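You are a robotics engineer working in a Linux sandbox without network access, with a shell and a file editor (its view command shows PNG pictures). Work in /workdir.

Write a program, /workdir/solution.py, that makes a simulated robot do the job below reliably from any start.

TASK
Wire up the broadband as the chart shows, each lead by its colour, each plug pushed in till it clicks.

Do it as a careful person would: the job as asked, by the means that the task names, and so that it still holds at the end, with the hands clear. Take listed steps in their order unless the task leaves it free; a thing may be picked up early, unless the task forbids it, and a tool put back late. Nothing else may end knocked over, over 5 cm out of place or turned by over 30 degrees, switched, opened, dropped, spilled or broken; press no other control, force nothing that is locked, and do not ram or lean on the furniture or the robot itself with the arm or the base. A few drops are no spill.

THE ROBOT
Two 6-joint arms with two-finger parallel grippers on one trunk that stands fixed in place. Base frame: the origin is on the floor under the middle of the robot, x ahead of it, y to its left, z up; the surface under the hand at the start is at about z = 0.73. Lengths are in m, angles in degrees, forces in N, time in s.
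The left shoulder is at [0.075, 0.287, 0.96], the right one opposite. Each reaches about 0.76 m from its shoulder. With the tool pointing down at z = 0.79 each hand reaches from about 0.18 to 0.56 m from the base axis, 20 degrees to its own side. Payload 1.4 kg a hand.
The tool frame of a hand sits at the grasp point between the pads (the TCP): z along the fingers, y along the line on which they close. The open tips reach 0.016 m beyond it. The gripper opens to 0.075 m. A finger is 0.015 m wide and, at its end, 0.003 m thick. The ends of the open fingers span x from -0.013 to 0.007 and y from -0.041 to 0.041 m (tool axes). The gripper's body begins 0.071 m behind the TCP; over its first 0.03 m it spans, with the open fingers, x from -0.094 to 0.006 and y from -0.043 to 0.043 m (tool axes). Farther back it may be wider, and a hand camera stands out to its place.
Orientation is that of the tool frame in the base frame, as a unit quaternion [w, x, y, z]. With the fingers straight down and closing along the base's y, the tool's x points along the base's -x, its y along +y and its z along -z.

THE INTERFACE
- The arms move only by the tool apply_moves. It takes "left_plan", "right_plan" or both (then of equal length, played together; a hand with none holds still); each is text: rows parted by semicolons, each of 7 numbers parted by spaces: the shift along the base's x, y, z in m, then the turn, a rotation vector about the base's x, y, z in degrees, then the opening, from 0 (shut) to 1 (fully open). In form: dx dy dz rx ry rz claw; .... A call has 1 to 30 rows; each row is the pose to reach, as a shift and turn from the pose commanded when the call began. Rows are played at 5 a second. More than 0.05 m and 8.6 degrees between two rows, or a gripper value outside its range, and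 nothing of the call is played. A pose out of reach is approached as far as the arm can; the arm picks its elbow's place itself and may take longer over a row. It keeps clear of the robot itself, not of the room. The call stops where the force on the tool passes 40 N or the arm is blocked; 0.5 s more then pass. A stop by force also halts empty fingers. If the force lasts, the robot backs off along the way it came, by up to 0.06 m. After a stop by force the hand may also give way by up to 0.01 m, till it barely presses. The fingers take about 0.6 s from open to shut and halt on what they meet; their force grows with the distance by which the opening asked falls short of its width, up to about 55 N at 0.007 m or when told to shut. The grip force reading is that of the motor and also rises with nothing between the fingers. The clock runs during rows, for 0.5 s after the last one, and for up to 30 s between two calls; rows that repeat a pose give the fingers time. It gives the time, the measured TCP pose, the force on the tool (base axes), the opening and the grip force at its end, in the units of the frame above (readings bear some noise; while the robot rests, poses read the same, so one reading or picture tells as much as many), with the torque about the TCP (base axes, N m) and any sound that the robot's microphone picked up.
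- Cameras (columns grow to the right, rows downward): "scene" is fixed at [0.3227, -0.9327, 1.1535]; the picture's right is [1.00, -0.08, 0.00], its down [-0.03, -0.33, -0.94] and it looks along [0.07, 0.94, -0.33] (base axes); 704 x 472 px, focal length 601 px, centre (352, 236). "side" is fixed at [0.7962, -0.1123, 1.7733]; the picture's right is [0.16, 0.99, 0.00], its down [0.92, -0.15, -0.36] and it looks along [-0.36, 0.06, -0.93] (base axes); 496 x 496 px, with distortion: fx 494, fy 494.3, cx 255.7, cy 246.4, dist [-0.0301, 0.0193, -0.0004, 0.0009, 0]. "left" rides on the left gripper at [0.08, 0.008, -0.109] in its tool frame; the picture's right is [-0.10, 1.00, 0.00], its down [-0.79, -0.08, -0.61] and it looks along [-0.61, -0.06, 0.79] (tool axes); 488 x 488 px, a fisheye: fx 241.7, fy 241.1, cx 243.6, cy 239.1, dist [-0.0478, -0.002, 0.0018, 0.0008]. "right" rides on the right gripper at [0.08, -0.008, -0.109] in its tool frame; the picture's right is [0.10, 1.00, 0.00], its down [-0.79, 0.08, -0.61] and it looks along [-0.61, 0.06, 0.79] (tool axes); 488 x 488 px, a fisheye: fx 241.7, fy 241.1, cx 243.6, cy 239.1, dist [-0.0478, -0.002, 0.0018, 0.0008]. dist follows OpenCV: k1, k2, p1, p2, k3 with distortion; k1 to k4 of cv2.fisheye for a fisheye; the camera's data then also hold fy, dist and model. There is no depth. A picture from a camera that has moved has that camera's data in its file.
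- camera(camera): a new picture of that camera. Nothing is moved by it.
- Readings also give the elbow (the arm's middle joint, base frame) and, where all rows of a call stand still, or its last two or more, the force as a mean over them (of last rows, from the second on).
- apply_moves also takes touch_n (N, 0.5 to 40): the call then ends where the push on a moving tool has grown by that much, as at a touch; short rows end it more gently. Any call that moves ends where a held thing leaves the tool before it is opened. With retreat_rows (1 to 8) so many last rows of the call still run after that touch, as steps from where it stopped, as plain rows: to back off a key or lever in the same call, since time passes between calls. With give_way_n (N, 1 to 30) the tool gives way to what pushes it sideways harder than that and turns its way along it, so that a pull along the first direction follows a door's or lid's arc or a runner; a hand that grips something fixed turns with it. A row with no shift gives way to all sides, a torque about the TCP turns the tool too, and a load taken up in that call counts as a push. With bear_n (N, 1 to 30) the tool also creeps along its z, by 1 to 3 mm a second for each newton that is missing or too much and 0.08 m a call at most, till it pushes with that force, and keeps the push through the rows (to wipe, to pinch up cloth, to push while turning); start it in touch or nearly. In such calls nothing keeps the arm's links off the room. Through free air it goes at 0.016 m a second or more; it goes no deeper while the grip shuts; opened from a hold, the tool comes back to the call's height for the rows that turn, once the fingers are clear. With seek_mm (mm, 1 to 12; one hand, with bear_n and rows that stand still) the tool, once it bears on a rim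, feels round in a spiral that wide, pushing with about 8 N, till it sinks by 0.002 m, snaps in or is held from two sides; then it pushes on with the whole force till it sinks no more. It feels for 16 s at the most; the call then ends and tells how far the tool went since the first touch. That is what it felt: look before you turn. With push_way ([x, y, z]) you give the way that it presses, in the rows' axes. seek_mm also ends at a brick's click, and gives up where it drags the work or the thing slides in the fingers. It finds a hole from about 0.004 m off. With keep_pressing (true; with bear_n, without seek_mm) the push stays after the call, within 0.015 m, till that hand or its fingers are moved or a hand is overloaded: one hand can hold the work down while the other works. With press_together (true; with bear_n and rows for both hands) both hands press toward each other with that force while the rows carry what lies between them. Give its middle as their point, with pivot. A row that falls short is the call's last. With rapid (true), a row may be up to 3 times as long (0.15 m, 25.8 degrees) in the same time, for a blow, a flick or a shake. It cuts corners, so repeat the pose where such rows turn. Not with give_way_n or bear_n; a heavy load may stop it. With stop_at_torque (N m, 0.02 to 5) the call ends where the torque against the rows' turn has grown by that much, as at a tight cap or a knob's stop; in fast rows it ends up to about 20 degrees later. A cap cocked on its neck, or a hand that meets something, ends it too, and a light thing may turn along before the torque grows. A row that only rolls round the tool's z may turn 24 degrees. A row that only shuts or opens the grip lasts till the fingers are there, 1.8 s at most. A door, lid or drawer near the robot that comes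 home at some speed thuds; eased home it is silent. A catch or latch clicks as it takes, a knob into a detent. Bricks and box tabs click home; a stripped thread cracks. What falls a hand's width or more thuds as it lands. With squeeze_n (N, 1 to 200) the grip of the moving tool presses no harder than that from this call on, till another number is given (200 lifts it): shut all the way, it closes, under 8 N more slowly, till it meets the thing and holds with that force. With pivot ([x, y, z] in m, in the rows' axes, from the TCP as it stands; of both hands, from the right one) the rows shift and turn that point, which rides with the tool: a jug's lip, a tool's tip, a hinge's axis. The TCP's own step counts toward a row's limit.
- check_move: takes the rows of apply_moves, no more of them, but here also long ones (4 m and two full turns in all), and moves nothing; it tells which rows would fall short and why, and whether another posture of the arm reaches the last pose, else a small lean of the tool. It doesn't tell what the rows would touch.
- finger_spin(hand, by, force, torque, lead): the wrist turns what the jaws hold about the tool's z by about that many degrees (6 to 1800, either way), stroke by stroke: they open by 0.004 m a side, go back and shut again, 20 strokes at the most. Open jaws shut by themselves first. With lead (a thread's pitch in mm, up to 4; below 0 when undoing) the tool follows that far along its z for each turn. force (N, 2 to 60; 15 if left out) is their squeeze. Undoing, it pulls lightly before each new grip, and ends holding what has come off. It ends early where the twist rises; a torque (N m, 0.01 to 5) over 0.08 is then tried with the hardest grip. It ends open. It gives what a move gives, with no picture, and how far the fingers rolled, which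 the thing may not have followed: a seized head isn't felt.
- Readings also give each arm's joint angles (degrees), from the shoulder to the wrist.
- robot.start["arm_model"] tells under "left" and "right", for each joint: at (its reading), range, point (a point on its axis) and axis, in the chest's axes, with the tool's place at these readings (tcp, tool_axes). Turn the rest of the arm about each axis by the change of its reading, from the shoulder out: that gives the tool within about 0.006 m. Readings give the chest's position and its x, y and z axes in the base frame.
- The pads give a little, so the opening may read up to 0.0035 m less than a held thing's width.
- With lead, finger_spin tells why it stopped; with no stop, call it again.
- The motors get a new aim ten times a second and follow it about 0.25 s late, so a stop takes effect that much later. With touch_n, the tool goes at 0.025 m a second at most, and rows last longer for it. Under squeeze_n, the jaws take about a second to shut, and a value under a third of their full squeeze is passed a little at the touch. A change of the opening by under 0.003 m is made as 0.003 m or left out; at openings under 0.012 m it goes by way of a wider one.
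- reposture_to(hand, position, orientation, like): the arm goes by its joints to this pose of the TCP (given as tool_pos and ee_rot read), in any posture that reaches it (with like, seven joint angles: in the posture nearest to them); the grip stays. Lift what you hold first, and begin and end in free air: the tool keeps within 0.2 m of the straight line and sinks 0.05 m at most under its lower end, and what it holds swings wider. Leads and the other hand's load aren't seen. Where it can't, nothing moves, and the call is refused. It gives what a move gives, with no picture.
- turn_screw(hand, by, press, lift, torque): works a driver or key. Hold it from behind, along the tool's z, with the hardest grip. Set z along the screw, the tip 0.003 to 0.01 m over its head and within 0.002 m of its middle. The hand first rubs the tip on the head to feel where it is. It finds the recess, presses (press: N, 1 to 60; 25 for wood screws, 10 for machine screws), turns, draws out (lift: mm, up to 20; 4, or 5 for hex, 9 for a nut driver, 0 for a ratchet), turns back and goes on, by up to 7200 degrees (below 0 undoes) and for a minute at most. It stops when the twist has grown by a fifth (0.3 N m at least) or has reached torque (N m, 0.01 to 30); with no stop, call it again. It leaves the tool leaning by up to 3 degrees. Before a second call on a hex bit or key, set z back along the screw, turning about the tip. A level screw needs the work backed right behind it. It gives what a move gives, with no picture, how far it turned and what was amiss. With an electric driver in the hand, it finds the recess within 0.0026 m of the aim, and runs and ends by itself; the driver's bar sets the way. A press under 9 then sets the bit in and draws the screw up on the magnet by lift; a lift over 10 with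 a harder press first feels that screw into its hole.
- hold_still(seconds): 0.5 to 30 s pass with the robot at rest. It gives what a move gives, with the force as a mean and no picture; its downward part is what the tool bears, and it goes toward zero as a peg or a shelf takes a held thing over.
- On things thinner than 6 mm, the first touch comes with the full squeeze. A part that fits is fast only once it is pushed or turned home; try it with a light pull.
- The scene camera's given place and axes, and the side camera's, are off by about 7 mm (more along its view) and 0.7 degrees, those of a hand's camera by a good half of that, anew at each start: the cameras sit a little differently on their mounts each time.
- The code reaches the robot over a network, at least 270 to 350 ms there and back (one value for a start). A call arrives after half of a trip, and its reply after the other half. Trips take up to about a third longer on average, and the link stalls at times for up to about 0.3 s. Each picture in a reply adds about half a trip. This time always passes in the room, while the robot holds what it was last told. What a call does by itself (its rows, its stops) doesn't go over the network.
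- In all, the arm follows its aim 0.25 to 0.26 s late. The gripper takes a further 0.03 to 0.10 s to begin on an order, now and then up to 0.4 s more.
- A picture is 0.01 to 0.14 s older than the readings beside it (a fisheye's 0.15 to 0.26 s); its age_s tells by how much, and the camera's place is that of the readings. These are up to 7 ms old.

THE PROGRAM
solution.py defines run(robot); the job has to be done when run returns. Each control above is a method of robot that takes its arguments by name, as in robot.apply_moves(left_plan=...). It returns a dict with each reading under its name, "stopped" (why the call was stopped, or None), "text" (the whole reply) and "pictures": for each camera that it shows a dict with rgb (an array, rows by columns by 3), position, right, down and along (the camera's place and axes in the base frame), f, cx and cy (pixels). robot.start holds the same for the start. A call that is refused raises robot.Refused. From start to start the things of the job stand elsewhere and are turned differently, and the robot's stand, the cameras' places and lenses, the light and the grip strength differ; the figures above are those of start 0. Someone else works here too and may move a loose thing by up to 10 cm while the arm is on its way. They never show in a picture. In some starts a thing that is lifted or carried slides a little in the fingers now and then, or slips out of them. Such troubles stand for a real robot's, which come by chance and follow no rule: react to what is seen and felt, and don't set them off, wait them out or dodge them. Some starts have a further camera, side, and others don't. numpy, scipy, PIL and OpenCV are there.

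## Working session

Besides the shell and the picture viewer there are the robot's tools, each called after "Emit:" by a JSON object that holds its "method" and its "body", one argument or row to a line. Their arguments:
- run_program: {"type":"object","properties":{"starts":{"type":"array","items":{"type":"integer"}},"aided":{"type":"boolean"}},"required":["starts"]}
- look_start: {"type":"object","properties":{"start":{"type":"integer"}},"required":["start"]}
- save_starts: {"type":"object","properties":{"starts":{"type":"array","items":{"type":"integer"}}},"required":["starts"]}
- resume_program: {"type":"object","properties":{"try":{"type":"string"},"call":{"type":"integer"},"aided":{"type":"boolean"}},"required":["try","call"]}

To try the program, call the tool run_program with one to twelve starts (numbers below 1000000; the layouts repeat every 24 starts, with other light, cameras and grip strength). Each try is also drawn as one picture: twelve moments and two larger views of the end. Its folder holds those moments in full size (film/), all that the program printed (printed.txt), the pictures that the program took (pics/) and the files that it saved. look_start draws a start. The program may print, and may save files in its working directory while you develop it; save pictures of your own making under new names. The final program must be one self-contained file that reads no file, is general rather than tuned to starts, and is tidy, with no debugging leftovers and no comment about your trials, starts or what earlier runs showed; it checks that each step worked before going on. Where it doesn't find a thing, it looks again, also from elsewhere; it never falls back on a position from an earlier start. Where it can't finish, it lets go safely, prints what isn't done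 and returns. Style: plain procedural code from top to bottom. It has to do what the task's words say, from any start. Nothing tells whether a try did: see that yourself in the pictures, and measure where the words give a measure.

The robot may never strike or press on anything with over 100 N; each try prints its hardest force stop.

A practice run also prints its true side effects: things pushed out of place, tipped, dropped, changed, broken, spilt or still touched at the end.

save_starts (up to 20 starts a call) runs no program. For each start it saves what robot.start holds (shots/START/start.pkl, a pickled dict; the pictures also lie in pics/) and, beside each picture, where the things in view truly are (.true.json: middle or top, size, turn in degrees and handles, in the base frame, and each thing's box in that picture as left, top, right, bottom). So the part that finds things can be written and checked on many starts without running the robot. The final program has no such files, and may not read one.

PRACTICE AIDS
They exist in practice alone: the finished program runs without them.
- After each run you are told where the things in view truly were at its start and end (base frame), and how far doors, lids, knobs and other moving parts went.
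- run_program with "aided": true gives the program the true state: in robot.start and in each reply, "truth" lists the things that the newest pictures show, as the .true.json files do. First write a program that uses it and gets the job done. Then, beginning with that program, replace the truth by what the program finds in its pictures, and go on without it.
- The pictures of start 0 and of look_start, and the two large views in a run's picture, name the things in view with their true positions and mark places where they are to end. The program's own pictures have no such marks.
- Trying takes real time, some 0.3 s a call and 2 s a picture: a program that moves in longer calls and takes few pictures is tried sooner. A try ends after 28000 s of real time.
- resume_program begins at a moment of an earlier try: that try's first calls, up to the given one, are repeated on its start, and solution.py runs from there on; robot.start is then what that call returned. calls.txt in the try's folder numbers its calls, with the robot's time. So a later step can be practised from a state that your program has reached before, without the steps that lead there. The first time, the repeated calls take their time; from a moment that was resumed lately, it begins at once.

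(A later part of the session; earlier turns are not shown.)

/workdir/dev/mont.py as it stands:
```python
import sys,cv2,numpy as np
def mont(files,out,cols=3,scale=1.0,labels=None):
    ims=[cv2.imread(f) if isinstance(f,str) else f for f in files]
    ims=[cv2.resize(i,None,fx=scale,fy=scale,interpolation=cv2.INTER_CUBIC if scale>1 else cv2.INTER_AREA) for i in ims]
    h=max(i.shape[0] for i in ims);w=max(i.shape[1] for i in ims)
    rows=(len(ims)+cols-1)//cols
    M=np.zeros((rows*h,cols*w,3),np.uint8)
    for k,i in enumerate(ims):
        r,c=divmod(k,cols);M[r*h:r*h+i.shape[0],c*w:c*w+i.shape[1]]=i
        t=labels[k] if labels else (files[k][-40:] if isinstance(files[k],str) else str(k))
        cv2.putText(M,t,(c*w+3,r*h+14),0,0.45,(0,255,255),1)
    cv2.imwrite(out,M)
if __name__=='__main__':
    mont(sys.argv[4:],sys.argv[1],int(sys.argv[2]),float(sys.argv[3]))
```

View /workdir/view/a.png

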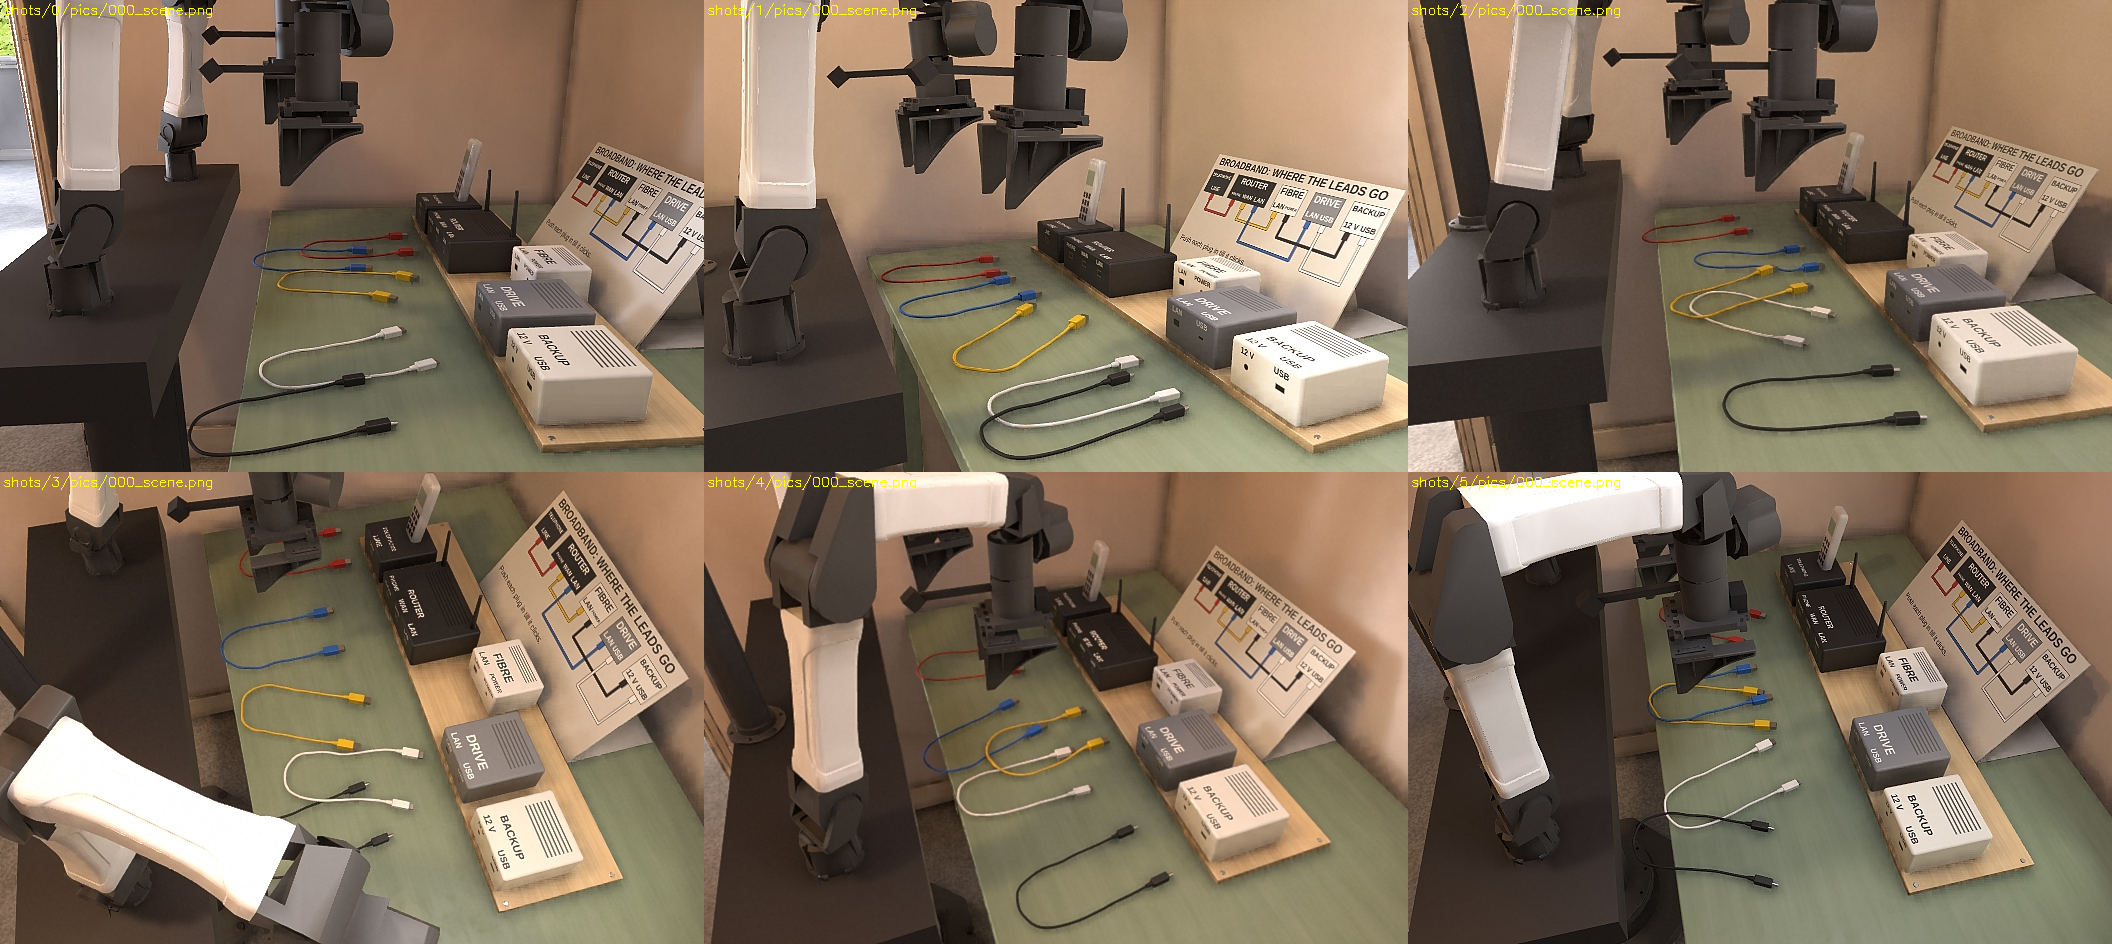

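View /workdir/view/b.png

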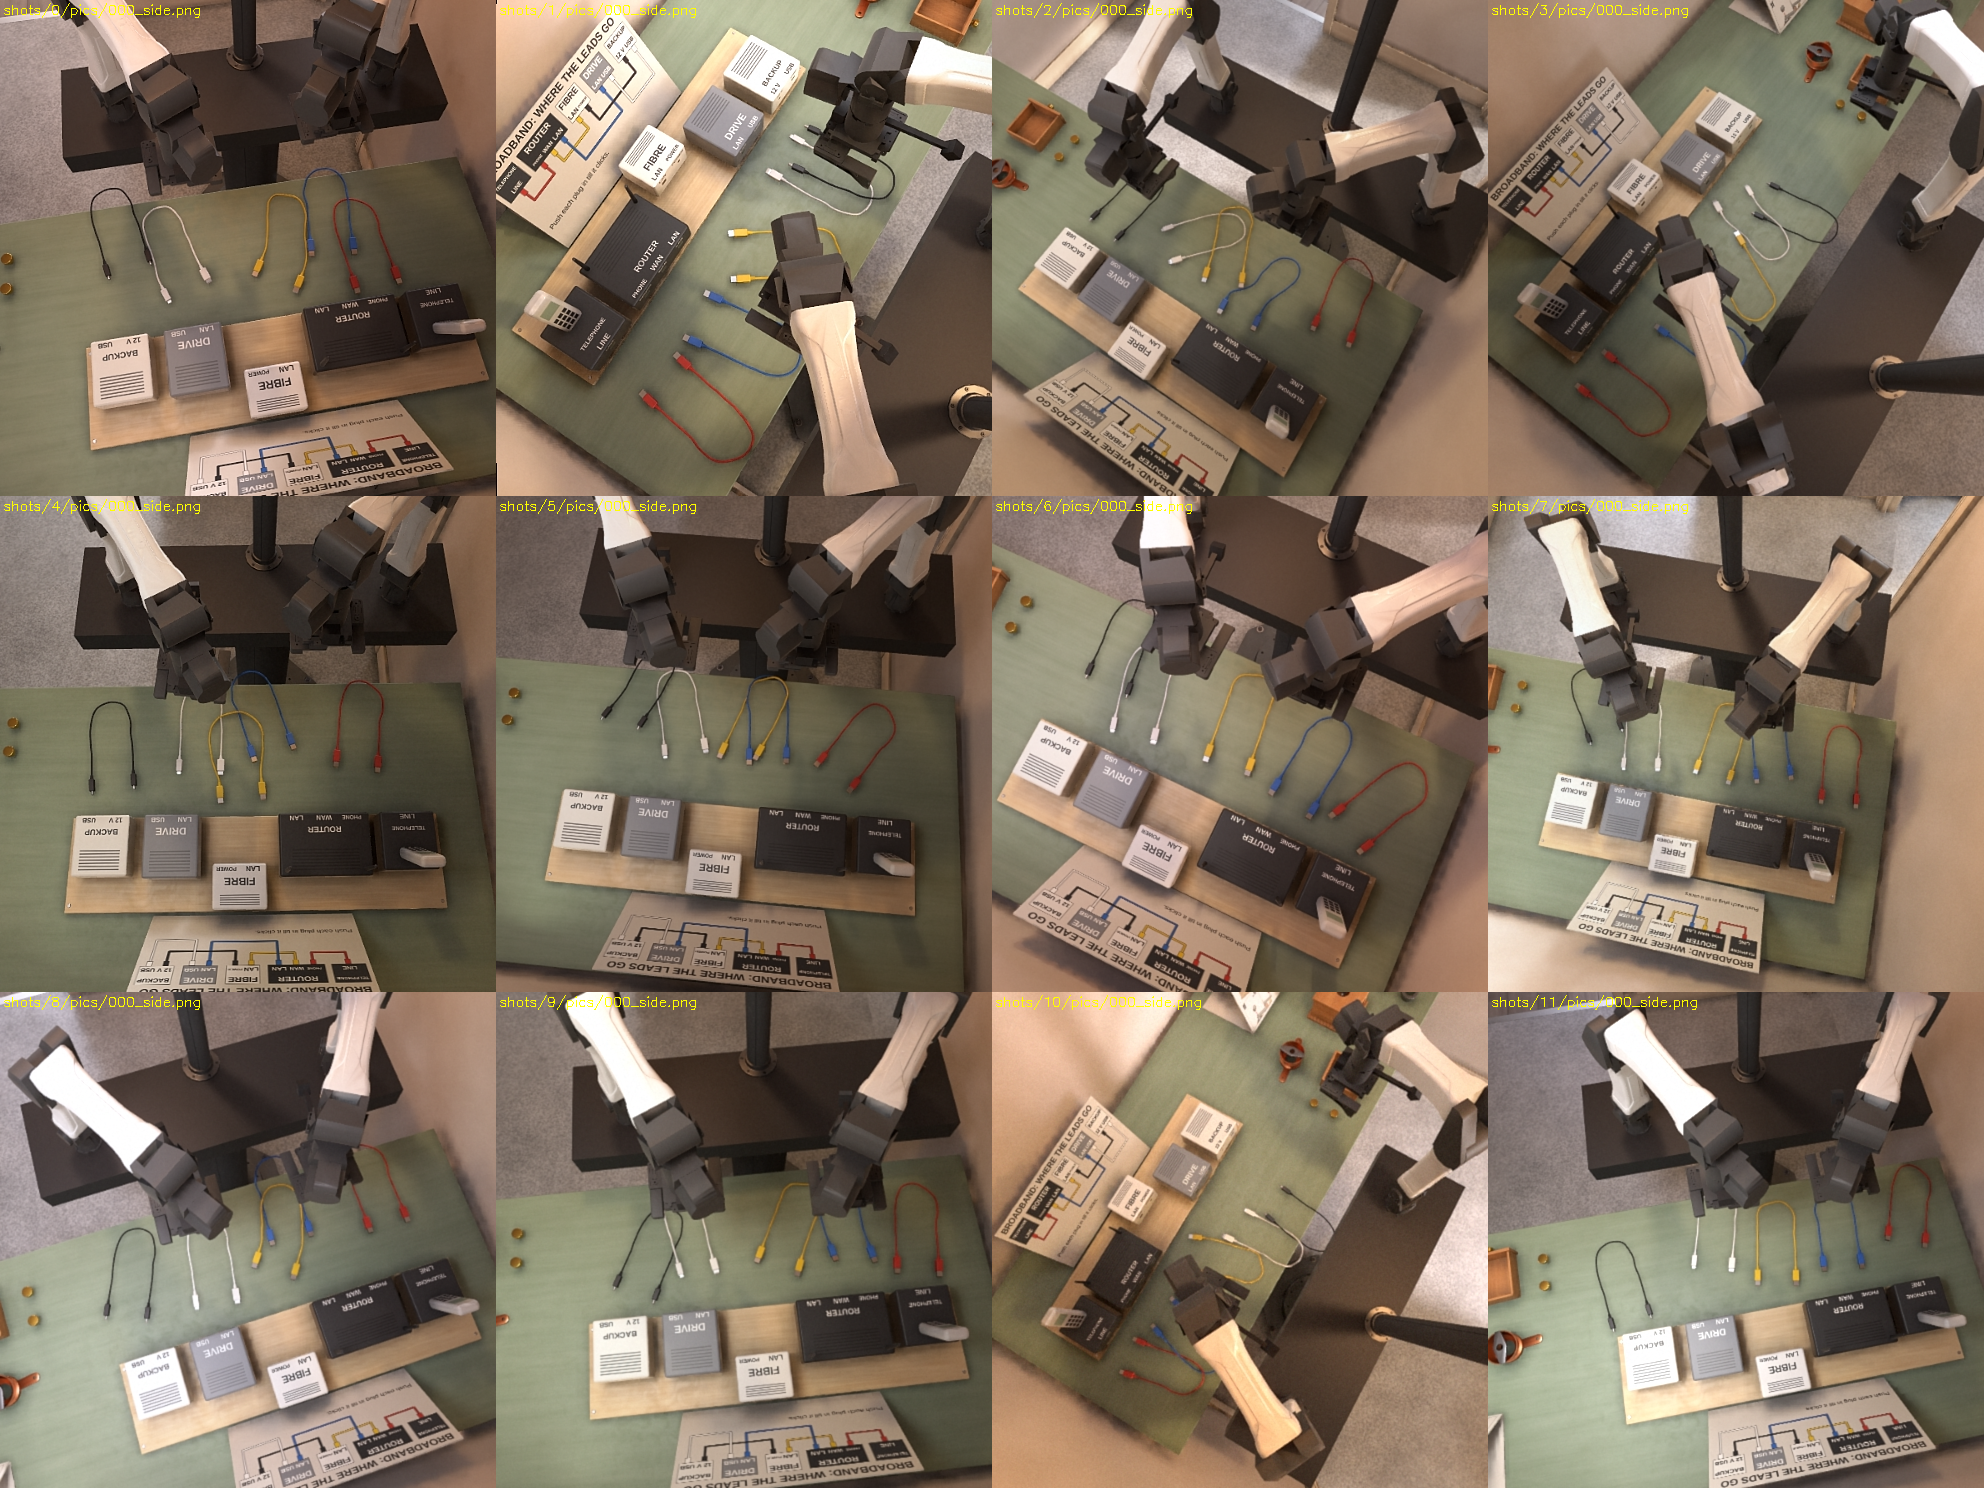

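```bash
cd /workdir; python dev/mont.py view/b.png 4 1 shots/{12,13,14,15,16,17,18,19,20,21,22,23}/pics/000_side.png; python - <<'E'
import cv2
i=cv2.imread('shots/1/pics/000_scene.png')[130:472,300:704]
cv2.imwrite('view/a.png',cv2.resize(i,None,fx=4,fy=4,interpolation=cv2.INTER_CUBIC))
import json,pickle,numpy as np
for s in range(24):
    th={}
    for c in ['scene','side','left','right']:
        try: d=json.load(open(f'shots/{s}/pics/000_{c}.true.json'))
        except Exception as e: print('no',c);continue
        for t in d['things']:
            th[(t['name'],tuple(t['centre']))]=t
    st=pickle.load(open(f'shots/{s}/start.pkl','rb'))
    print(s,st['left_tool_pos'],st['right_tool_pos'],st['chest position'], set(k[0] for k in th if 'plug' not in k[0] and 'lead' not in k[0]))
    print('   ',' | '.join(f"{k[0][0:3]} {t['centre'][0]:.3f} {t['centre'][1]:.3f} {t['centre'][2]:.3f} {t['yaw']+90:.0f}" for k,t in sorted(th.items()) if 'plug' in k[0]))
E
```

```text
0 [0.2563, 0.0943, 1.0204] [0.289, -0.1665, 0.9831] [-0.0001, -0.0001, 0.9599] set()
    bla 0.370 -0.289 0.736 12 | bla 0.389 -0.383 0.736 12 | blu 0.408 0.076 0.736 -7 | blu 0.419 0.171 0.736 -7 | red 0.503 0.249 0.736 4 | red 0.509 0.153 0.736 4 | whi 0.434 -0.168 0.735 20 | whi 0.465 -0.259 0.734 20 | yel 0.437 -0.049 0.736 -32 | yel 0.487 0.033 0.736 -31
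1 [0.269, 0.0366, 0.983] [0.3083, -0.2465, 0.9832] [-0.0001, 0.0, 0.96] set()
    bla 0.449 -0.270 0.736 5 | bla 0.466 -0.366 0.736 5 | blu 0.436 0.151 0.736 8 | blu 0.450 0.056 0.736 8 | red 0.433 0.195 0.736 -9 | red 0.449 0.290 0.736 -9 | whi 0.482 -0.328 0.734 1 | whi 0.482 -0.232 0.735 1 | yel 0.423 -0.005 0.736 36 | yel 0.479 -0.083 0.736 36
2 [0.2691, 0.0477, 0.9834] [0.3479, -0.2688, 0.9832] [0.0001, 0.0001, 0.9599] {'thumb nut'}
    bla 0.483 -0.450 0.736 -6 | bla 0.493 -0.355 0.736 -6 | blu 0.490 0.084 0.736 6 | blu 0.501 -0.011 0.736 6 | red 0.397 0.306 0.736 8 | red 0.409 0.211 0.736 8 | whi 0.402 -0.256 0.734 -35 | whi 0.466 -0.183 0.735 -39 | yel 0.416 -0.008 0.736 25 | yel 0.455 -0.095 0.737 17
3 [0.3167, 0.1021, 0.9831] [0.2475, -0.4803, 0.9813] [0.0001, -0.0001, 0.96] {'thumb nut'}
    bla 0.404 -0.188 0.736 8 | bla 0.416 -0.283 0.736 8 | blu 0.430 0.098 0.736 0 | blu 0.430 0.194 0.736 0 | red 0.498 0.314 0.736 -2 | red 0.501 0.410 0.736 -1 | whi 0.464 -0.233 0.734 -27 | whi 0.508 -0.147 0.735 -27 | yel 0.407 -0.106 0.736 -26 | yel 0.449 -0.020 0.736 -26
4 [0.2521, 0.1062, 1.0284] [0.3066, -0.1302, 0.983] [0.0001, 0.0001, 0.9601] set()
    bla 0.468 -0.306 0.736 7 | bla 0.480 -0.402 0.736 7 | blu 0.378 0.057 0.736 17 | blu 0.406 -0.035 0.736 17 | red 0.420 0.162 0.736 -9 | red 0.435 0.257 0.736 -9 | whi 0.433 -0.203 0.734 -1 | whi 0.436 -0.107 0.735 -1 | yel 0.493 -0.012 0.736 5 | yel 0.501 -0.108 0.736 5
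5 [0.2609, 0.0775, 0.9835] [0.2845, -0.1744, 1.0132] [-0.0002, -0.0, 0.9599] set()
    bla 0.355 -0.368 0.736 -28 | bla 0.371 -0.278 0.737 -25 | blu 0.419 0.074 0.736 1 | blu 0.431 -0.013 0.736 4 | red 0.424 0.157 0.736 -34 | red 0.478 0.237 0.736 -34 | whi 0.413 -0.122 0.735 17 | whi 0.435 -0.215 0.734 13 | yel 0.419 0.010 0.736 -24 | yel 0.422 -0.076 0.736 -18
6 [0.2608, 0.0799, 0.9837] [0.3002, -0.1432, 0.9824] [-0.0002, -0.0, 0.9601] set()
    bla 0.409 -0.393 0.736 5 | bla 0.411 -0.291 0.736 9 | blu 0.468 0.099 0.736 -7 | blu 0.480 0.195 0.736 -7 | red 0.458 0.245 0.736 -28 | red 0.503 0.330 0.736 -28 | whi 0.479 -0.190 0.735 13 | whi 0.495 -0.285 0.734 16 | yel 0.452 0.030 0.736 7 | yel 0.463 -0.065 0.736 7
7 [0.3008, 0.1411, 0.9834] [0.3062, -0.1334, 0.9829] [-0.0, 0.0001, 0.9601] set()
    bla 0.390 -0.246 0.736 34 | bla 0.444 -0.326 0.736 34 | blu 0.430 0.252 0.736 17 | blu 0.458 0.160 0.736 17 | red 0.475 0.444 0.736 3 | red 0.480 0.348 0.736 3 | whi 0.477 -0.115 0.735 9 | whi 0.492 -0.210 0.734 9 | yel 0.463 -0.004 0.736 -8 | yel 0.475 0.091 0.736 -8
8 [0.3055, 0.1313, 0.9832] [0.3116, -0.1169, 0.983] [0.0001, 0.0001, 0.9598] set()
    bla 0.426 -0.383 0.736 -22 | bla 0.462 -0.294 0.736 -22 | blu 0.375 0.038 0.736 -5 | blu 0.382 0.134 0.736 -5 | red 0.418 0.274 0.736 -2 | red 0.420 0.370 0.736 -2 | whi 0.468 -0.178 0.734 -8 | whi 0.484 -0.083 0.735 -8 | yel 0.418 -0.010 0.736 -35 | yel 0.472 0.069 0.736 -35
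9 [0.3152, 0.1092, 0.9835] [0.2907, -0.1647, 0.9829] [0.0001, -0.0001, 0.9602] set()
    bla 0.415 -0.370 0.736 -24 | bla 0.454 -0.283 0.736 -23 | blu 0.395 0.126 0.736 11 | blu 0.408 0.216 0.736 9 | red 0.440 0.269 0.736 -10 | red 0.457 0.364 0.736 -10 | whi 0.397 -0.147 0.735 11 | whi 0.399 -0.228 0.735 12 | yel 0.383 -0.040 0.736 -26 | yel 0.423 0.046 0.736 -23
10 [0.2916, 0.1602, 1.0309] [0.2839, -0.4294, 0.9795] [-0.0001, 0.0, 0.9601] {'thumb nut'}
    bla 0.340 -0.219 0.736 -8 | bla 0.340 -0.121 0.737 -13 | blu 0.450 0.229 0.736 -14 | blu 0.458 0.323 0.737 -17 | red 0.467 0.465 0.736 11 | red 0.483 0.372 0.736 8 | whi 0.397 -0.107 0.734 3 | whi 0.414 -0.009 0.735 6 | yel 0.459 0.124 0.736 24 | yel 0.498 0.036 0.736 24
11 [0.3171, 0.1047, 0.9835] [0.3074, -0.1305, 0.9829] [-0.0001, 0.0001, 0.9601] set()
    bla 0.504 -0.352 0.736 10 | bla 0.521 -0.447 0.736 10 | blu 0.465 0.099 0.736 -6 | blu 0.475 0.194 0.736 -6 | red 0.417 0.283 0.736 -22 | red 0.453 0.372 0.736 -22 | whi 0.399 -0.222 0.734 -14 | whi 0.424 -0.130 0.735 -14 | yel 0.470 -0.072 0.736 -11 | yel 0.488 0.022 0.736 -11
12 [0.2634, 0.0702, 1.0159] [0.3458, -0.2848, 0.9832] [0.0, 0.0, 0.96] {'thumb nut'}
    bla 0.391 -0.455 0.736 -26 | bla 0.423 -0.365 0.736 -19 | blu 0.386 -0.062 0.736 -28 | blu 0.431 0.023 0.736 -28 | red 0.412 0.169 0.736 -30 | red 0.459 0.252 0.736 -30 | whi 0.424 -0.319 0.734 -17 | whi 0.443 -0.226 0.735 -8 | yel 0.492 -0.148 0.736 -1 | yel 0.493 -0.052 0.736 -1
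13 [0.2693, 0.0359, 0.9855] [0.3173, -0.2343, 0.9828] [0.0, 0.0002, 0.96] set()
    bla 0.470 -0.429 0.736 25 | bla 0.510 -0.516 0.736 25 | blu 0.467 0.172 0.736 11 | blu 0.485 0.077 0.736 11 | red 0.360 0.171 0.736 -4 | red 0.371 0.261 0.736 -7 | whi 0.492 -0.326 0.734 -12 | whi 0.513 -0.232 0.735 -12 | yel 0.459 -0.026 0.736 20 | yel 0.492 -0.116 0.736 20
14 [0.3091, 0.1289, 0.9829] [0.2477, -0.4798, 0.982] [-0.0002, 0.0, 0.96] {'thumb nut'}
    bla 0.471 -0.425 0.736 -20 | bla 0.501 -0.334 0.736 -17 | blu 0.413 0.165 0.736 22 | blu 0.444 0.074 0.736 16 | red 0.486 0.316 0.736 -16 | red 0.513 0.408 0.736 -16 | whi 0.441 -0.182 0.735 12 | whi 0.452 -0.279 0.735 16 | yel 0.461 -0.091 0.736 -5 | yel 0.466 0.005 0.736 -2
15 [0.26, 0.0806, 1.0049] [0.2475, -0.4795, 0.9822] [0.0, 0.0, 0.9599] {'thumb nut'}
    bla 0.490 -0.338 0.736 5 | bla 0.497 -0.434 0.736 5 | blu 0.424 0.111 0.736 -16 | blu 0.449 0.204 0.737 -16 | red 0.473 0.345 0.736 17 | red 0.501 0.253 0.736 16 | whi 0.416 -0.268 0.734 -27 | whi 0.460 -0.183 0.735 -27 | yel 0.475 -0.098 0.736 -9 | yel 0.490 -0.003 0.736 -9
16 [0.3059, 0.2468, 0.9825] [0.2846, -0.4238, 0.9783] [-0.0001, -0.0001, 0.96] {'thumb nut'}
    bla 0.444 -0.132 0.736 2 | bla 0.447 -0.228 0.736 2 | blu 0.385 0.076 0.736 -33 | blu 0.438 0.157 0.736 -31 | red 0.429 0.336 0.736 12 | red 0.448 0.241 0.737 10 | whi 0.404 -0.072 0.735 4 | whi 0.410 -0.168 0.734 3 | yel 0.414 0.008 0.736 -24 | yel 0.454 0.096 0.736 -24
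17 [0.2672, 0.0593, 0.9834] [0.302, -0.2536, 0.983] [0.0, -0.0002, 0.96] set()
    bla 0.378 -0.444 0.736 -22 | bla 0.414 -0.355 0.736 -22 | blu 0.405 0.135 0.736 6 | blu 0.417 0.040 0.736 7 | red 0.380 0.084 0.736 -8 | red 0.436 0.175 0.736 -16 | whi 0.357 -0.246 0.734 -22 | whi 0.394 -0.158 0.735 -22 | yel 0.385 -0.109 0.736 -9 | yel 0.400 -0.015 0.736 -9
18 [0.338, 0.2028, 0.9827] [0.3159, -0.1083, 0.9826] [-0.0001, -0.0001, 0.9602] set()
    bla 0.497 -0.255 0.736 9 | bla 0.512 -0.349 0.736 9 | blu 0.438 0.269 0.736 14 | blu 0.461 0.176 0.736 14 | red 0.467 0.412 0.736 3 | red 0.472 0.316 0.736 3 | whi 0.408 -0.064 0.735 12 | whi 0.427 -0.158 0.734 12 | yel 0.459 0.104 0.736 1 | yel 0.461 0.008 0.736 1
19 [0.2676, 0.0549, 0.9835] [0.3202, -0.2297, 1.0078] [0.0001, -0.0, 0.96] set()
    bla 0.421 -0.391 0.736 10 | bla 0.438 -0.485 0.736 10 | blu 0.316 0.026 0.736 19 | blu 0.348 -0.064 0.736 19 | red 0.400 0.201 0.736 10 | red 0.416 0.106 0.736 10 | whi 0.456 -0.280 0.734 -3 | whi 0.463 -0.185 0.735 -3 | yel 0.430 -0.141 0.736 -6 | yel 0.440 -0.046 0.736 -6
20 [0.3059, 0.1302, 0.9835] [0.2945, -0.1573, 0.9829] [0.0001, 0.0, 0.96] set()
    bla 0.455 -0.405 0.736 -8 | bla 0.468 -0.310 0.736 -8 | blu 0.356 -0.004 0.736 -21 | blu 0.390 0.086 0.736 -21 | red 0.490 0.248 0.736 -12 | red 0.510 0.341 0.736 -12 | whi 0.427 -0.224 0.734 -21 | whi 0.462 -0.135 0.735 -21 | yel 0.461 -0.071 0.736 -6 | yel 0.472 0.024 0.736 -6
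21 [0.3157, 0.1072, 0.9833] [0.3043, -0.1325, 0.9826] [0.0001, -0.0, 0.96] set()
    bla 0.420 -0.307 0.736 7 | bla 0.431 -0.402 0.736 7 | blu 0.437 0.061 0.736 -2 | blu 0.440 0.157 0.736 -2 | red 0.436 0.232 0.736 -35 | red 0.491 0.311 0.736 -35 | whi 0.421 -0.118 0.734 -4 | whi 0.429 -0.022 0.735 -4 | yel 0.442 -0.072 0.736 -5 | yel 0.449 0.024 0.736 -5
22 [0.2662, 0.059, 0.9836] [0.307, -0.1296, 0.9828] [-0.0, -0.0001, 0.9603] set()
    bla 0.424 -0.325 0.736 11 | bla 0.437 -0.423 0.736 8 | blu 0.466 0.164 0.736 17 | blu 0.493 0.072 0.736 12 | red 0.472 0.296 0.736 -8 | red 0.486 0.391 0.736 -8 | whi 0.441 -0.185 0.735 25 | whi 0.483 -0.272 0.734 29 | yel 0.444 -0.093 0.736 -24 | yel 0.483 -0.005 0.736 -20
23 [0.2538, 0.4677, 1.0191] [0.2686, -0.4577, 0.9839] [0.0002, -0.0001, 0.9601] {'thumb nut'}
    bla 0.493 -0.356 0.736 34 | bla 0.546 -0.436 0.736 33 | blu 0.468 0.234 0.736 -5 | blu 0.469 0.139 0.736 -2 | red 0.462 0.200 0.736 -9 | red 0.478 0.294 0.736 -9 | whi 0.489 -0.233 0.734 -9 | whi 0.505 -0.139 0.735 -9 | yel 0.437 0.033 0.736 18 | yel 0.468 -0.058 0.736 18
```

View /workdir/view/a.png

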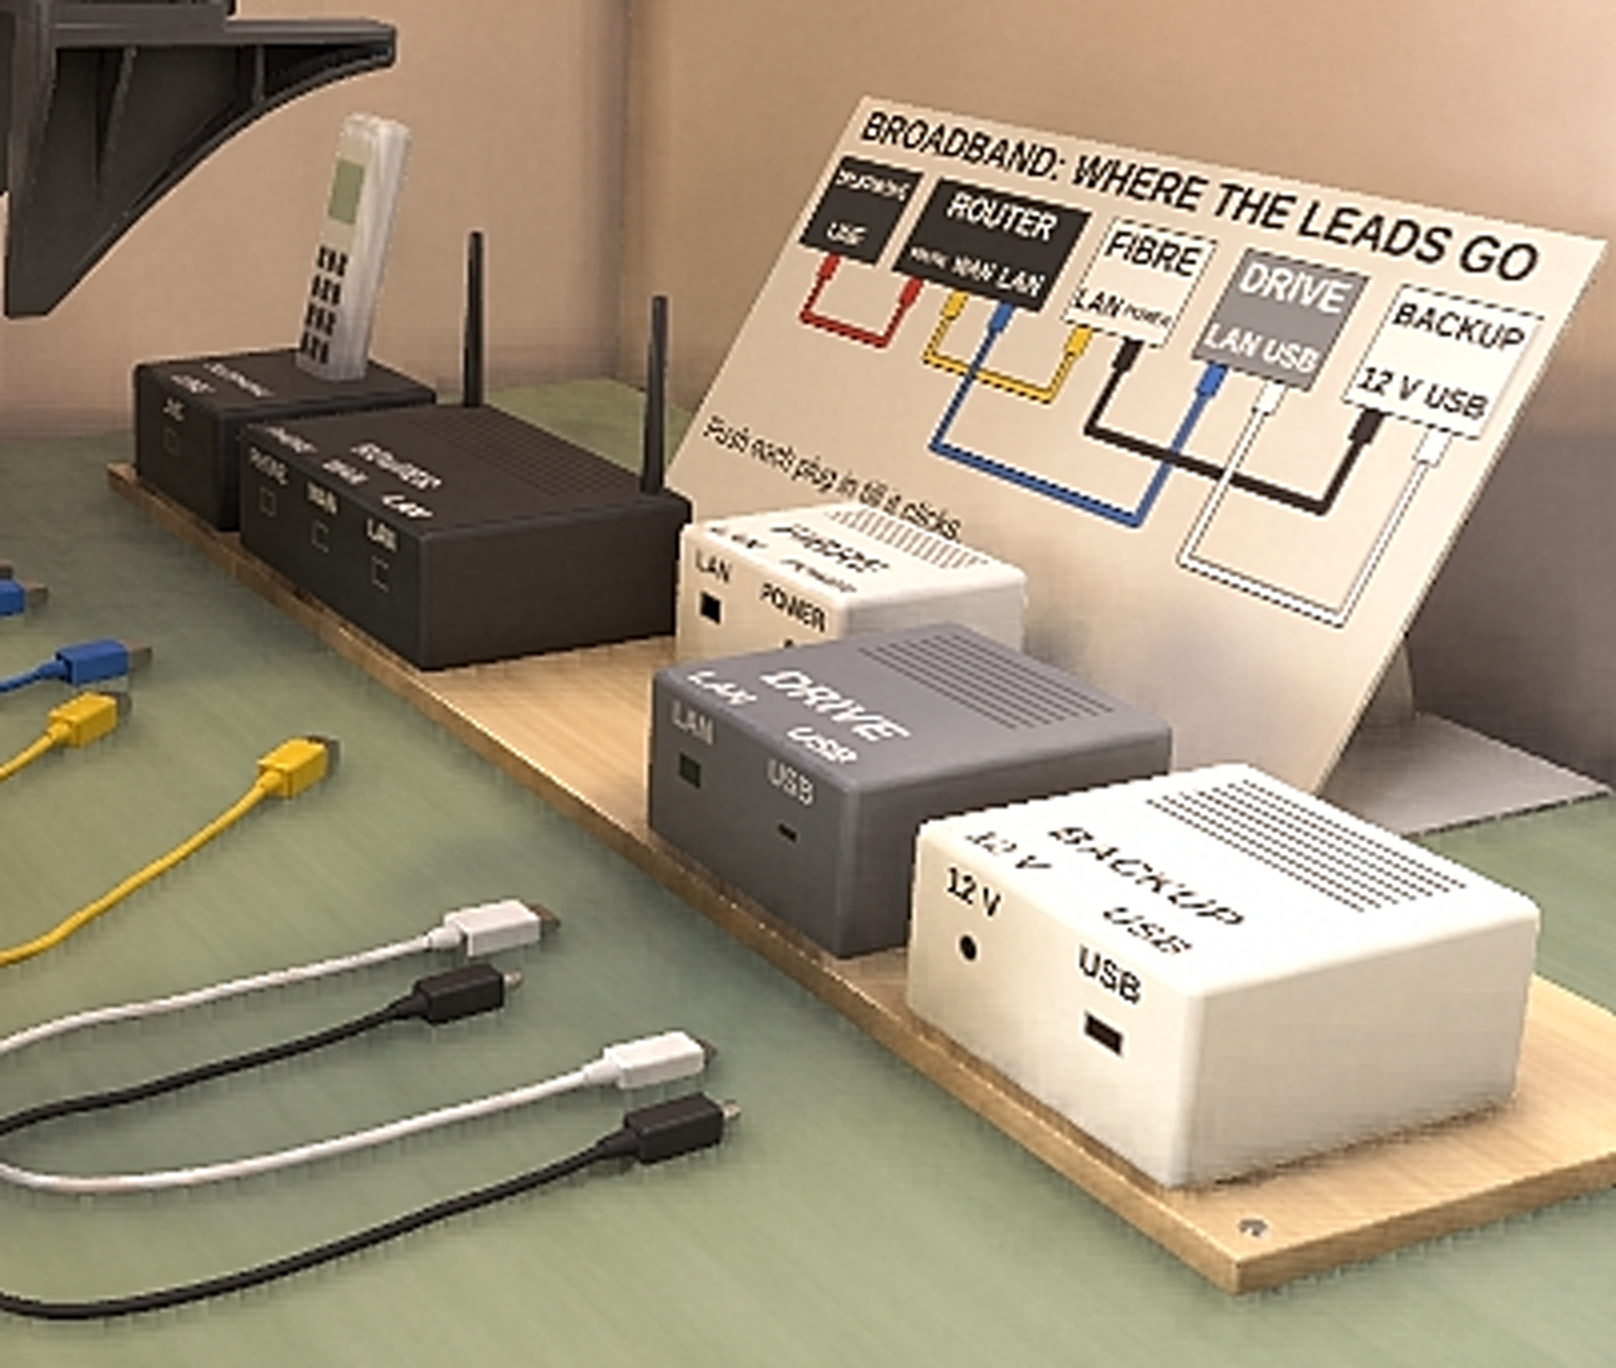

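View /workdir/view/b.png

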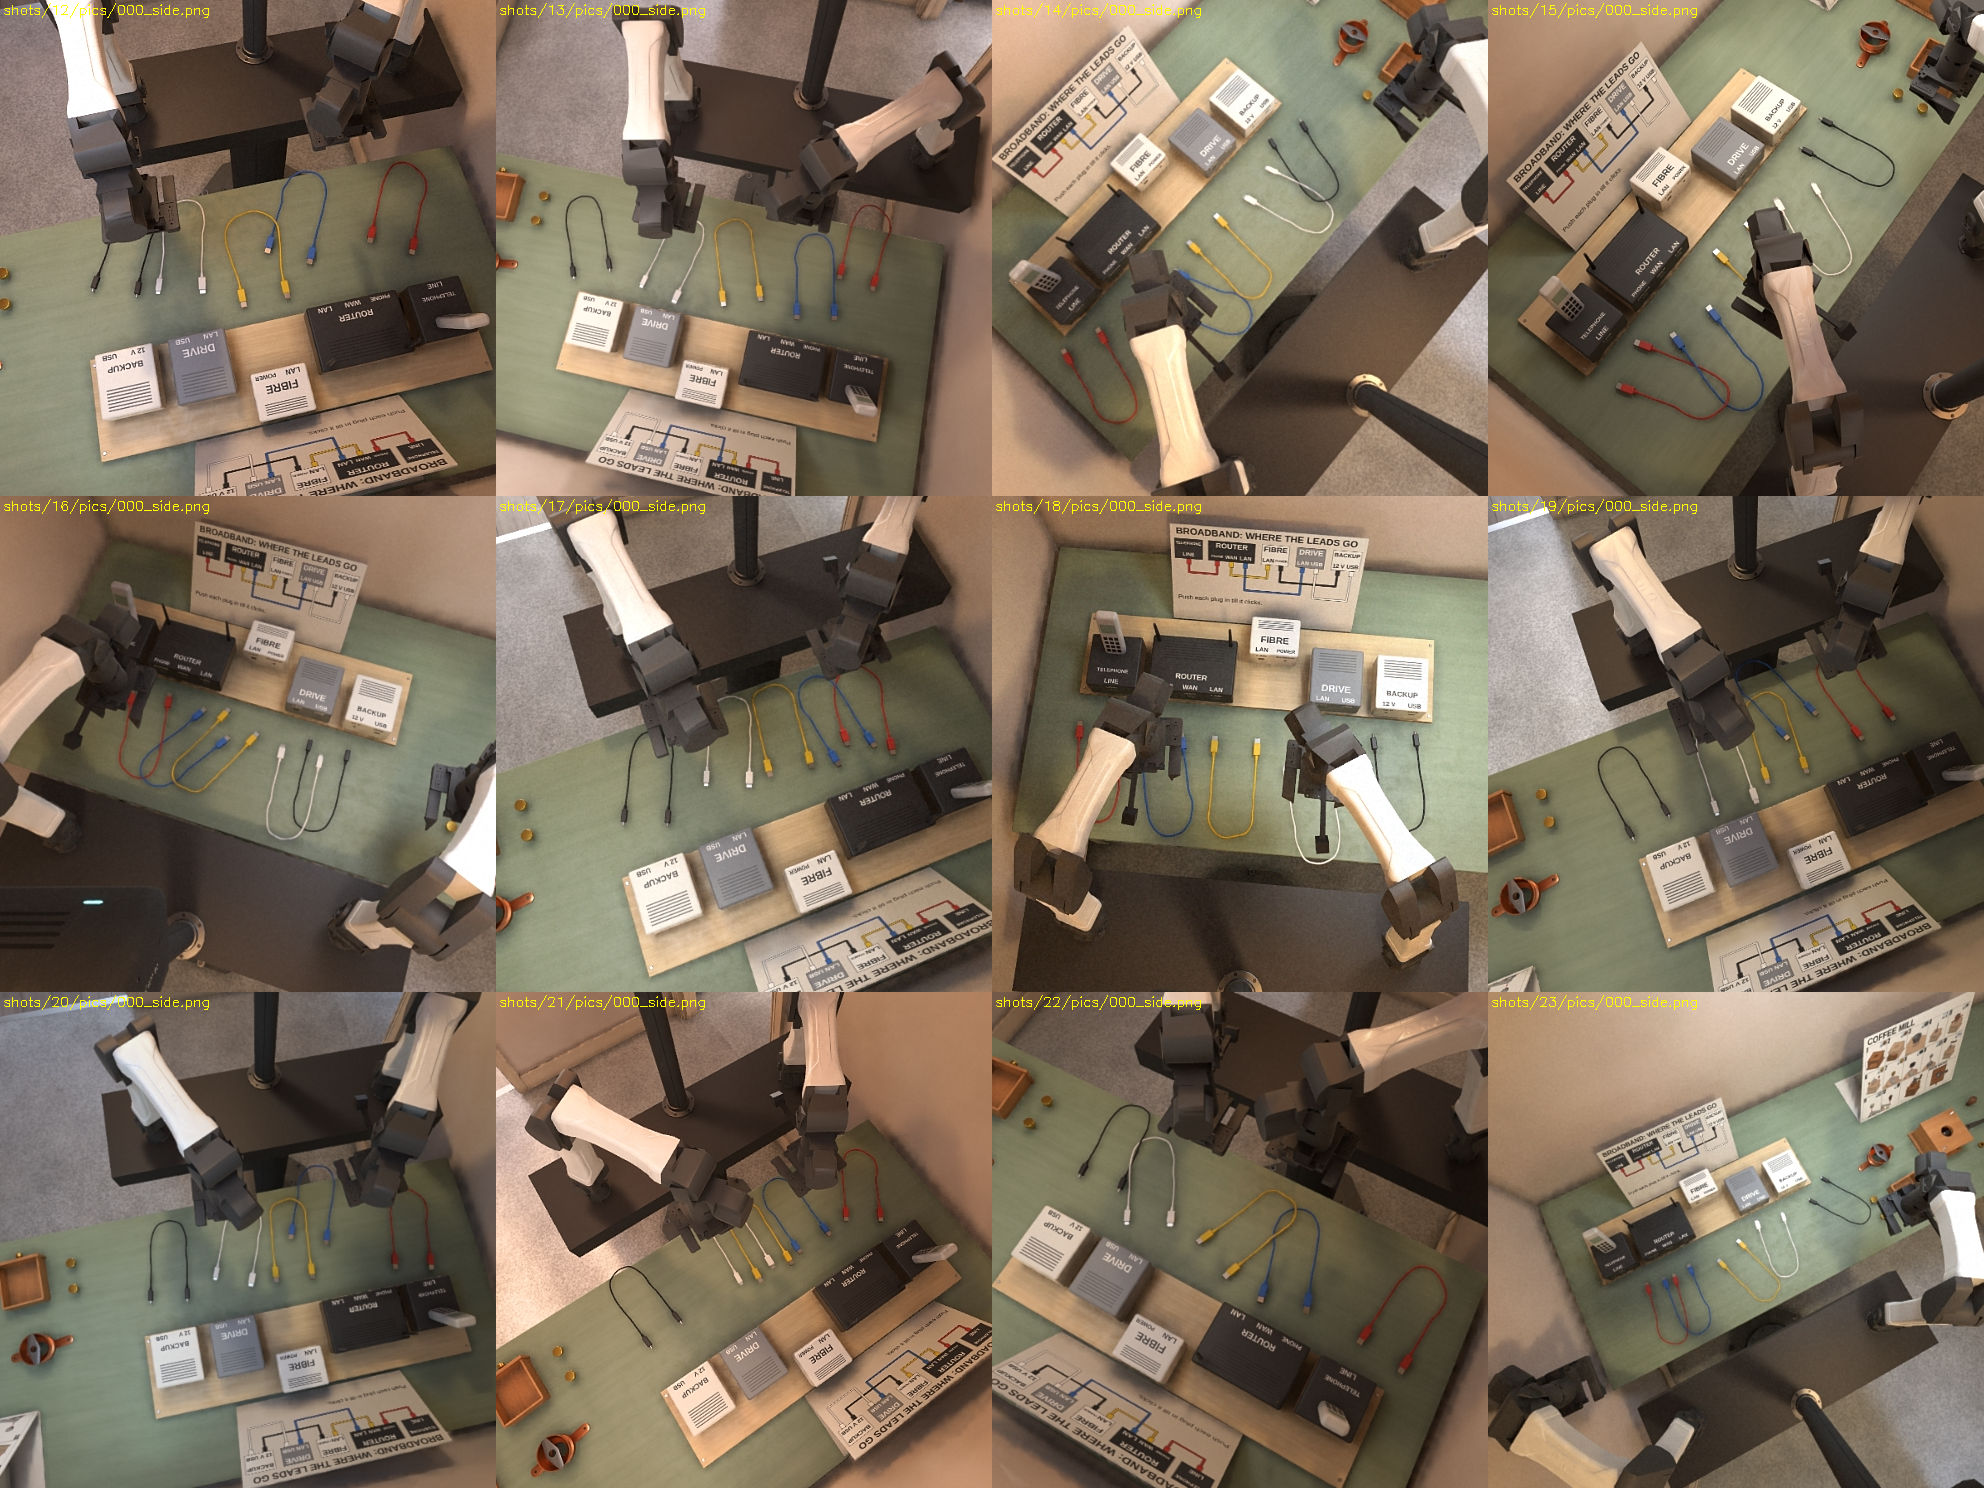

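```bash
cd /workdir; cat > solution.py <<'E'
import numpy as np, pickle, time, os
from scipy.spatial.transform import Rotation as Rot

def tool_rot(pitch, yaw=0.0):
    down = np.diag([-1.0, 1.0, -1.0])
    return Rot.from_euler('z', yaw, degrees=True).as_matrix() @ Rot.from_euler('y', -pitch, degrees=True).as_matrix() @ down

def pose(r, hand):
    w, x, y, z = r[hand + '_ee_rot']
    return np.array(r[hand + '_tool_pos']), Rot.from_quat([x, y, z, w]).as_matrix()

def plan(dp, dr, g):
    n = int(max(2, np.ceil(np.linalg.norm(dp) / 0.03), np.ceil(np.linalg.norm(dr) / 6)))
    return ';'.join(' '.join('%.5f' % v for v in [*(dp * k / n), *(dr * k / n), g]) for k in list(range(1, n + 1)) + [n])

def run(robot):
    print(os.getcwd(), [a for a in dir(robot) if not a.startswith('_')])
    r = robot.start
    cmd = {h: pose(r, h) for h in ('left', 'right')}
    log = []
    def go(h, p, R, g):
        p = np.array(p)
        t = time.time()
        pl = plan(p - cmd[h][0], Rot.from_matrix(R @ cmd[h][1].T).as_rotvec(degrees=True), g)
        print('check', robot.check_move(**{h + '_plan': pl})['text'])
        r = robot.apply_moves(**{h + '_plan': pl})
        cmd[h] = (p, R)
        print(time.time() - t, list(r.keys()), list(r['pictures']))
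        print(r['text'])
        log.append(r)
        r = robot.camera(camera=h)
        print(time.time() - t, list(r.keys()), list(r['pictures']))
        log.append(r)
    go('left', [0.40, 0.2, 0.90], tool_rot(30), 1)
    go('right', [0.40, -0.2, 0.90], tool_rot(30), 1)
    go('left', [0.52, 0.15, 0.80], tool_rot(35), 0.2)
    go('right', [0.52, -0.22, 0.80], tool_rot(35), 0.2)
    pickle.dump(log, open('log.pkl', 'wb'))
E
```

```text
(no output)
```

Emit:
{"method": "run_program", "body": {
  "starts": [4],
  "aided": true
}}

```text
start 4: the program ran to its end; ended at 12 s after 12 calls; force stops 0; side effects: none; picture: runs/004_start4/film.png
truly, at the start (base frame, m): yellow lead middle [0.378, -0.071, 0.734]; yellow plug middle [0.493, -0.012, 0.736], turned -85.0 degrees; yellow plug middle [0.501, -0.108, 0.736], turned -85.0 degrees; blue lead middle [0.274, -0.025, 0.732]; blue plug middle [0.378, 0.057, 0.736], turned -73.0 degrees; blue plug middle [0.406, -0.035, 0.736], turned -73.0 degrees; black lead middle [0.354, -0.369, 0.732]; black plug middle [0.468, -0.306, 0.736], turned -83.0 degrees; black plug middle [0.48, -0.402, 0.736], turned -83.0 degrees; red lead middle [0.306, 0.229, 0.732]; red plug middle [0.435, 0.257, 0.736], turned -99.0 degrees; red plug middle [0.42, 0.162, 0.736], turned -99.0 degrees; white lead middle [0.314, -0.154, 0.732]; white plug middle [0.436, -0.107, 0.735], turned -91.0 degrees; white plug middle [0.433, -0.203, 0.734], turned -91.0 degrees
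truly, at the end (base frame, m): yellow lead middle [0.378, -0.071, 0.734]; yellow plug middle [0.493, -0.012, 0.736], turned -85.0 degrees; yellow plug middle [0.501, -0.108, 0.736], turned -85.0 degrees; blue lead middle [0.274, -0.025, 0.732]; blue plug middle [0.378, 0.057, 0.736], turned -73.0 degrees; blue plug middle [0.406, -0.035, 0.736], turned -73.0 degrees; black lead middle [0.354, -0.369, 0.732]; black plug middle [0.468, -0.306, 0.736], turned -83.0 degrees; black plug middle [0.48, -0.402, 0.736], turned -83.0 degrees; red lead middle [0.306, 0.229, 0.732]; red plug middle [0.435, 0.257, 0.736], turned -99.0 degrees; red plug middle [0.42, 0.162, 0.736], turned -99.0 degrees; white lead middle [0.314, -0.154, 0.732]; white plug middle [0.436, -0.107, 0.735], turned -91.0 degrees; white plug middle [0.433, -0.203, 0.734], turned -91.0 degrees; wiring chart middle [0.846, -0.037, 0.837], turned -90.0 degrees
_grip_width', 'left_grip_force', 'left_joint angles', 'left_elbow', 'right_tool_pos', 'right_ee_rot', 'right_contact_force', 'right_torque', 'right_grip_width', 'right_grip_force', 'right_joint angles', 'right_elbow', "left joints allow a turn about the tool's z of", 'chest position', 'chest axes', 'truth', 'pictures'] []
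time_s: 8.8
left_tool_pos: [0.519, 0.1513, 0.8008]
left_ee_rot: [0.299, -0.001, 0.954, 0.0]
left_contact_force: [-2.2, 0.3, 0.7]
left_torque: [-0.03, 0.03, -0.01]
left_grip_width: 0.0154
left_grip_force: 0.0
left_joint angles: [20.4, 37.4, 0.0, 101.6, 8.0, 101.5, 17.0]
left_elbow: [0.2292, 0.237, 1.1702]
right_tool_pos: [0.4005, -0.1978, 0.9002]
right_ee_rot: [0.26, 0.001, 0.966, 0.0]
right_contact_force: [1.4, 0.2, 0.0]
right_torque: [0.0, 0.0, 0.04]
right_grip_width: 0.075
right_grip_force: 0.1
right_joint angles: [19.0, 4.7, 0.0, 120.4, 26.1, 99.3, 16.7]
right_elbow: [0.1, -0.2861, 1.223]
left joints allow a turn about the tool's z of: [140.0, -100.0]
chest position: [0.0001, 0.0001, 0.9601]
chest axes: [[1.0, 0.0, 0.0], [0.0, 1.0, 0.0], [0.0, 0.0, 1.0]]
2.444028615951538 ['stopped', 'text', 'taken', 'truth', 'pictures'] ['left']
check every row is in reach
1.7548117637634277 ['stopped', 'text', 'time_s', 'left_tool_pos', 'left_ee_rot', 'left_contact_force', 'left_torque', 'left_grip_width', 'left_grip_force', 'left_joint angles', 'left_elbow', 'right_tool_pos', 'right_ee_rot', 'right_contact_force', 'right_torque', 'right_grip_width', 'right_grip_force', 'right_joint angles', 'right_elbow', "right joints allow a turn about the tool's z of", 'chest position', 'chest axes', 'truth', 'pictures'] []
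time_s: 11.9
left_tool_pos: [0.5191, 0.1513, 0.8009]
left_ee_rot: [0.299, -0.001, 0.954, 0.0]
left_contact_force: [-1.0, 0.7, 1.7]
left_torque: [0.02, 0.06, 0.04]
left_grip_width: 0.0154
left_grip_force: 0.0
left_joint angles: [20.4, 37.4, 0.0, 101.5, 8.0, 101.5, 17.0]
left_elbow: [0.2292, 0.237, 1.1702]
right_tool_pos: [0.5194, -0.2194, 0.8017]
right_ee_rot: [0.302, 0.0, 0.953, -0.003]
right_contact_force: [-2.0, -0.6, 0.4]
right_torque: [0.01, 0.0, 0.0]
right_grip_width: 0.015
right_grip_force: 0.1
right_joint angles: [11.5, 33.9, 0.0, 107.9, 3.8, 96.9, 9.4]
right_elbow: [0.2241, -0.2668, 1.1791]
right joints allow a turn about the tool's z of: [110.0, -130.0]
chest position: [0.0001, 0.0001, 0.9601]
chest axes: [[1.0, 0.0, 0.0], [0.0, 1.0, 0.0], [0.0, 0.0, 1.0]]
2.6544477939605713 ['stopped', 'text', 'taken', 'truth', 'pictures'] ['right']
```

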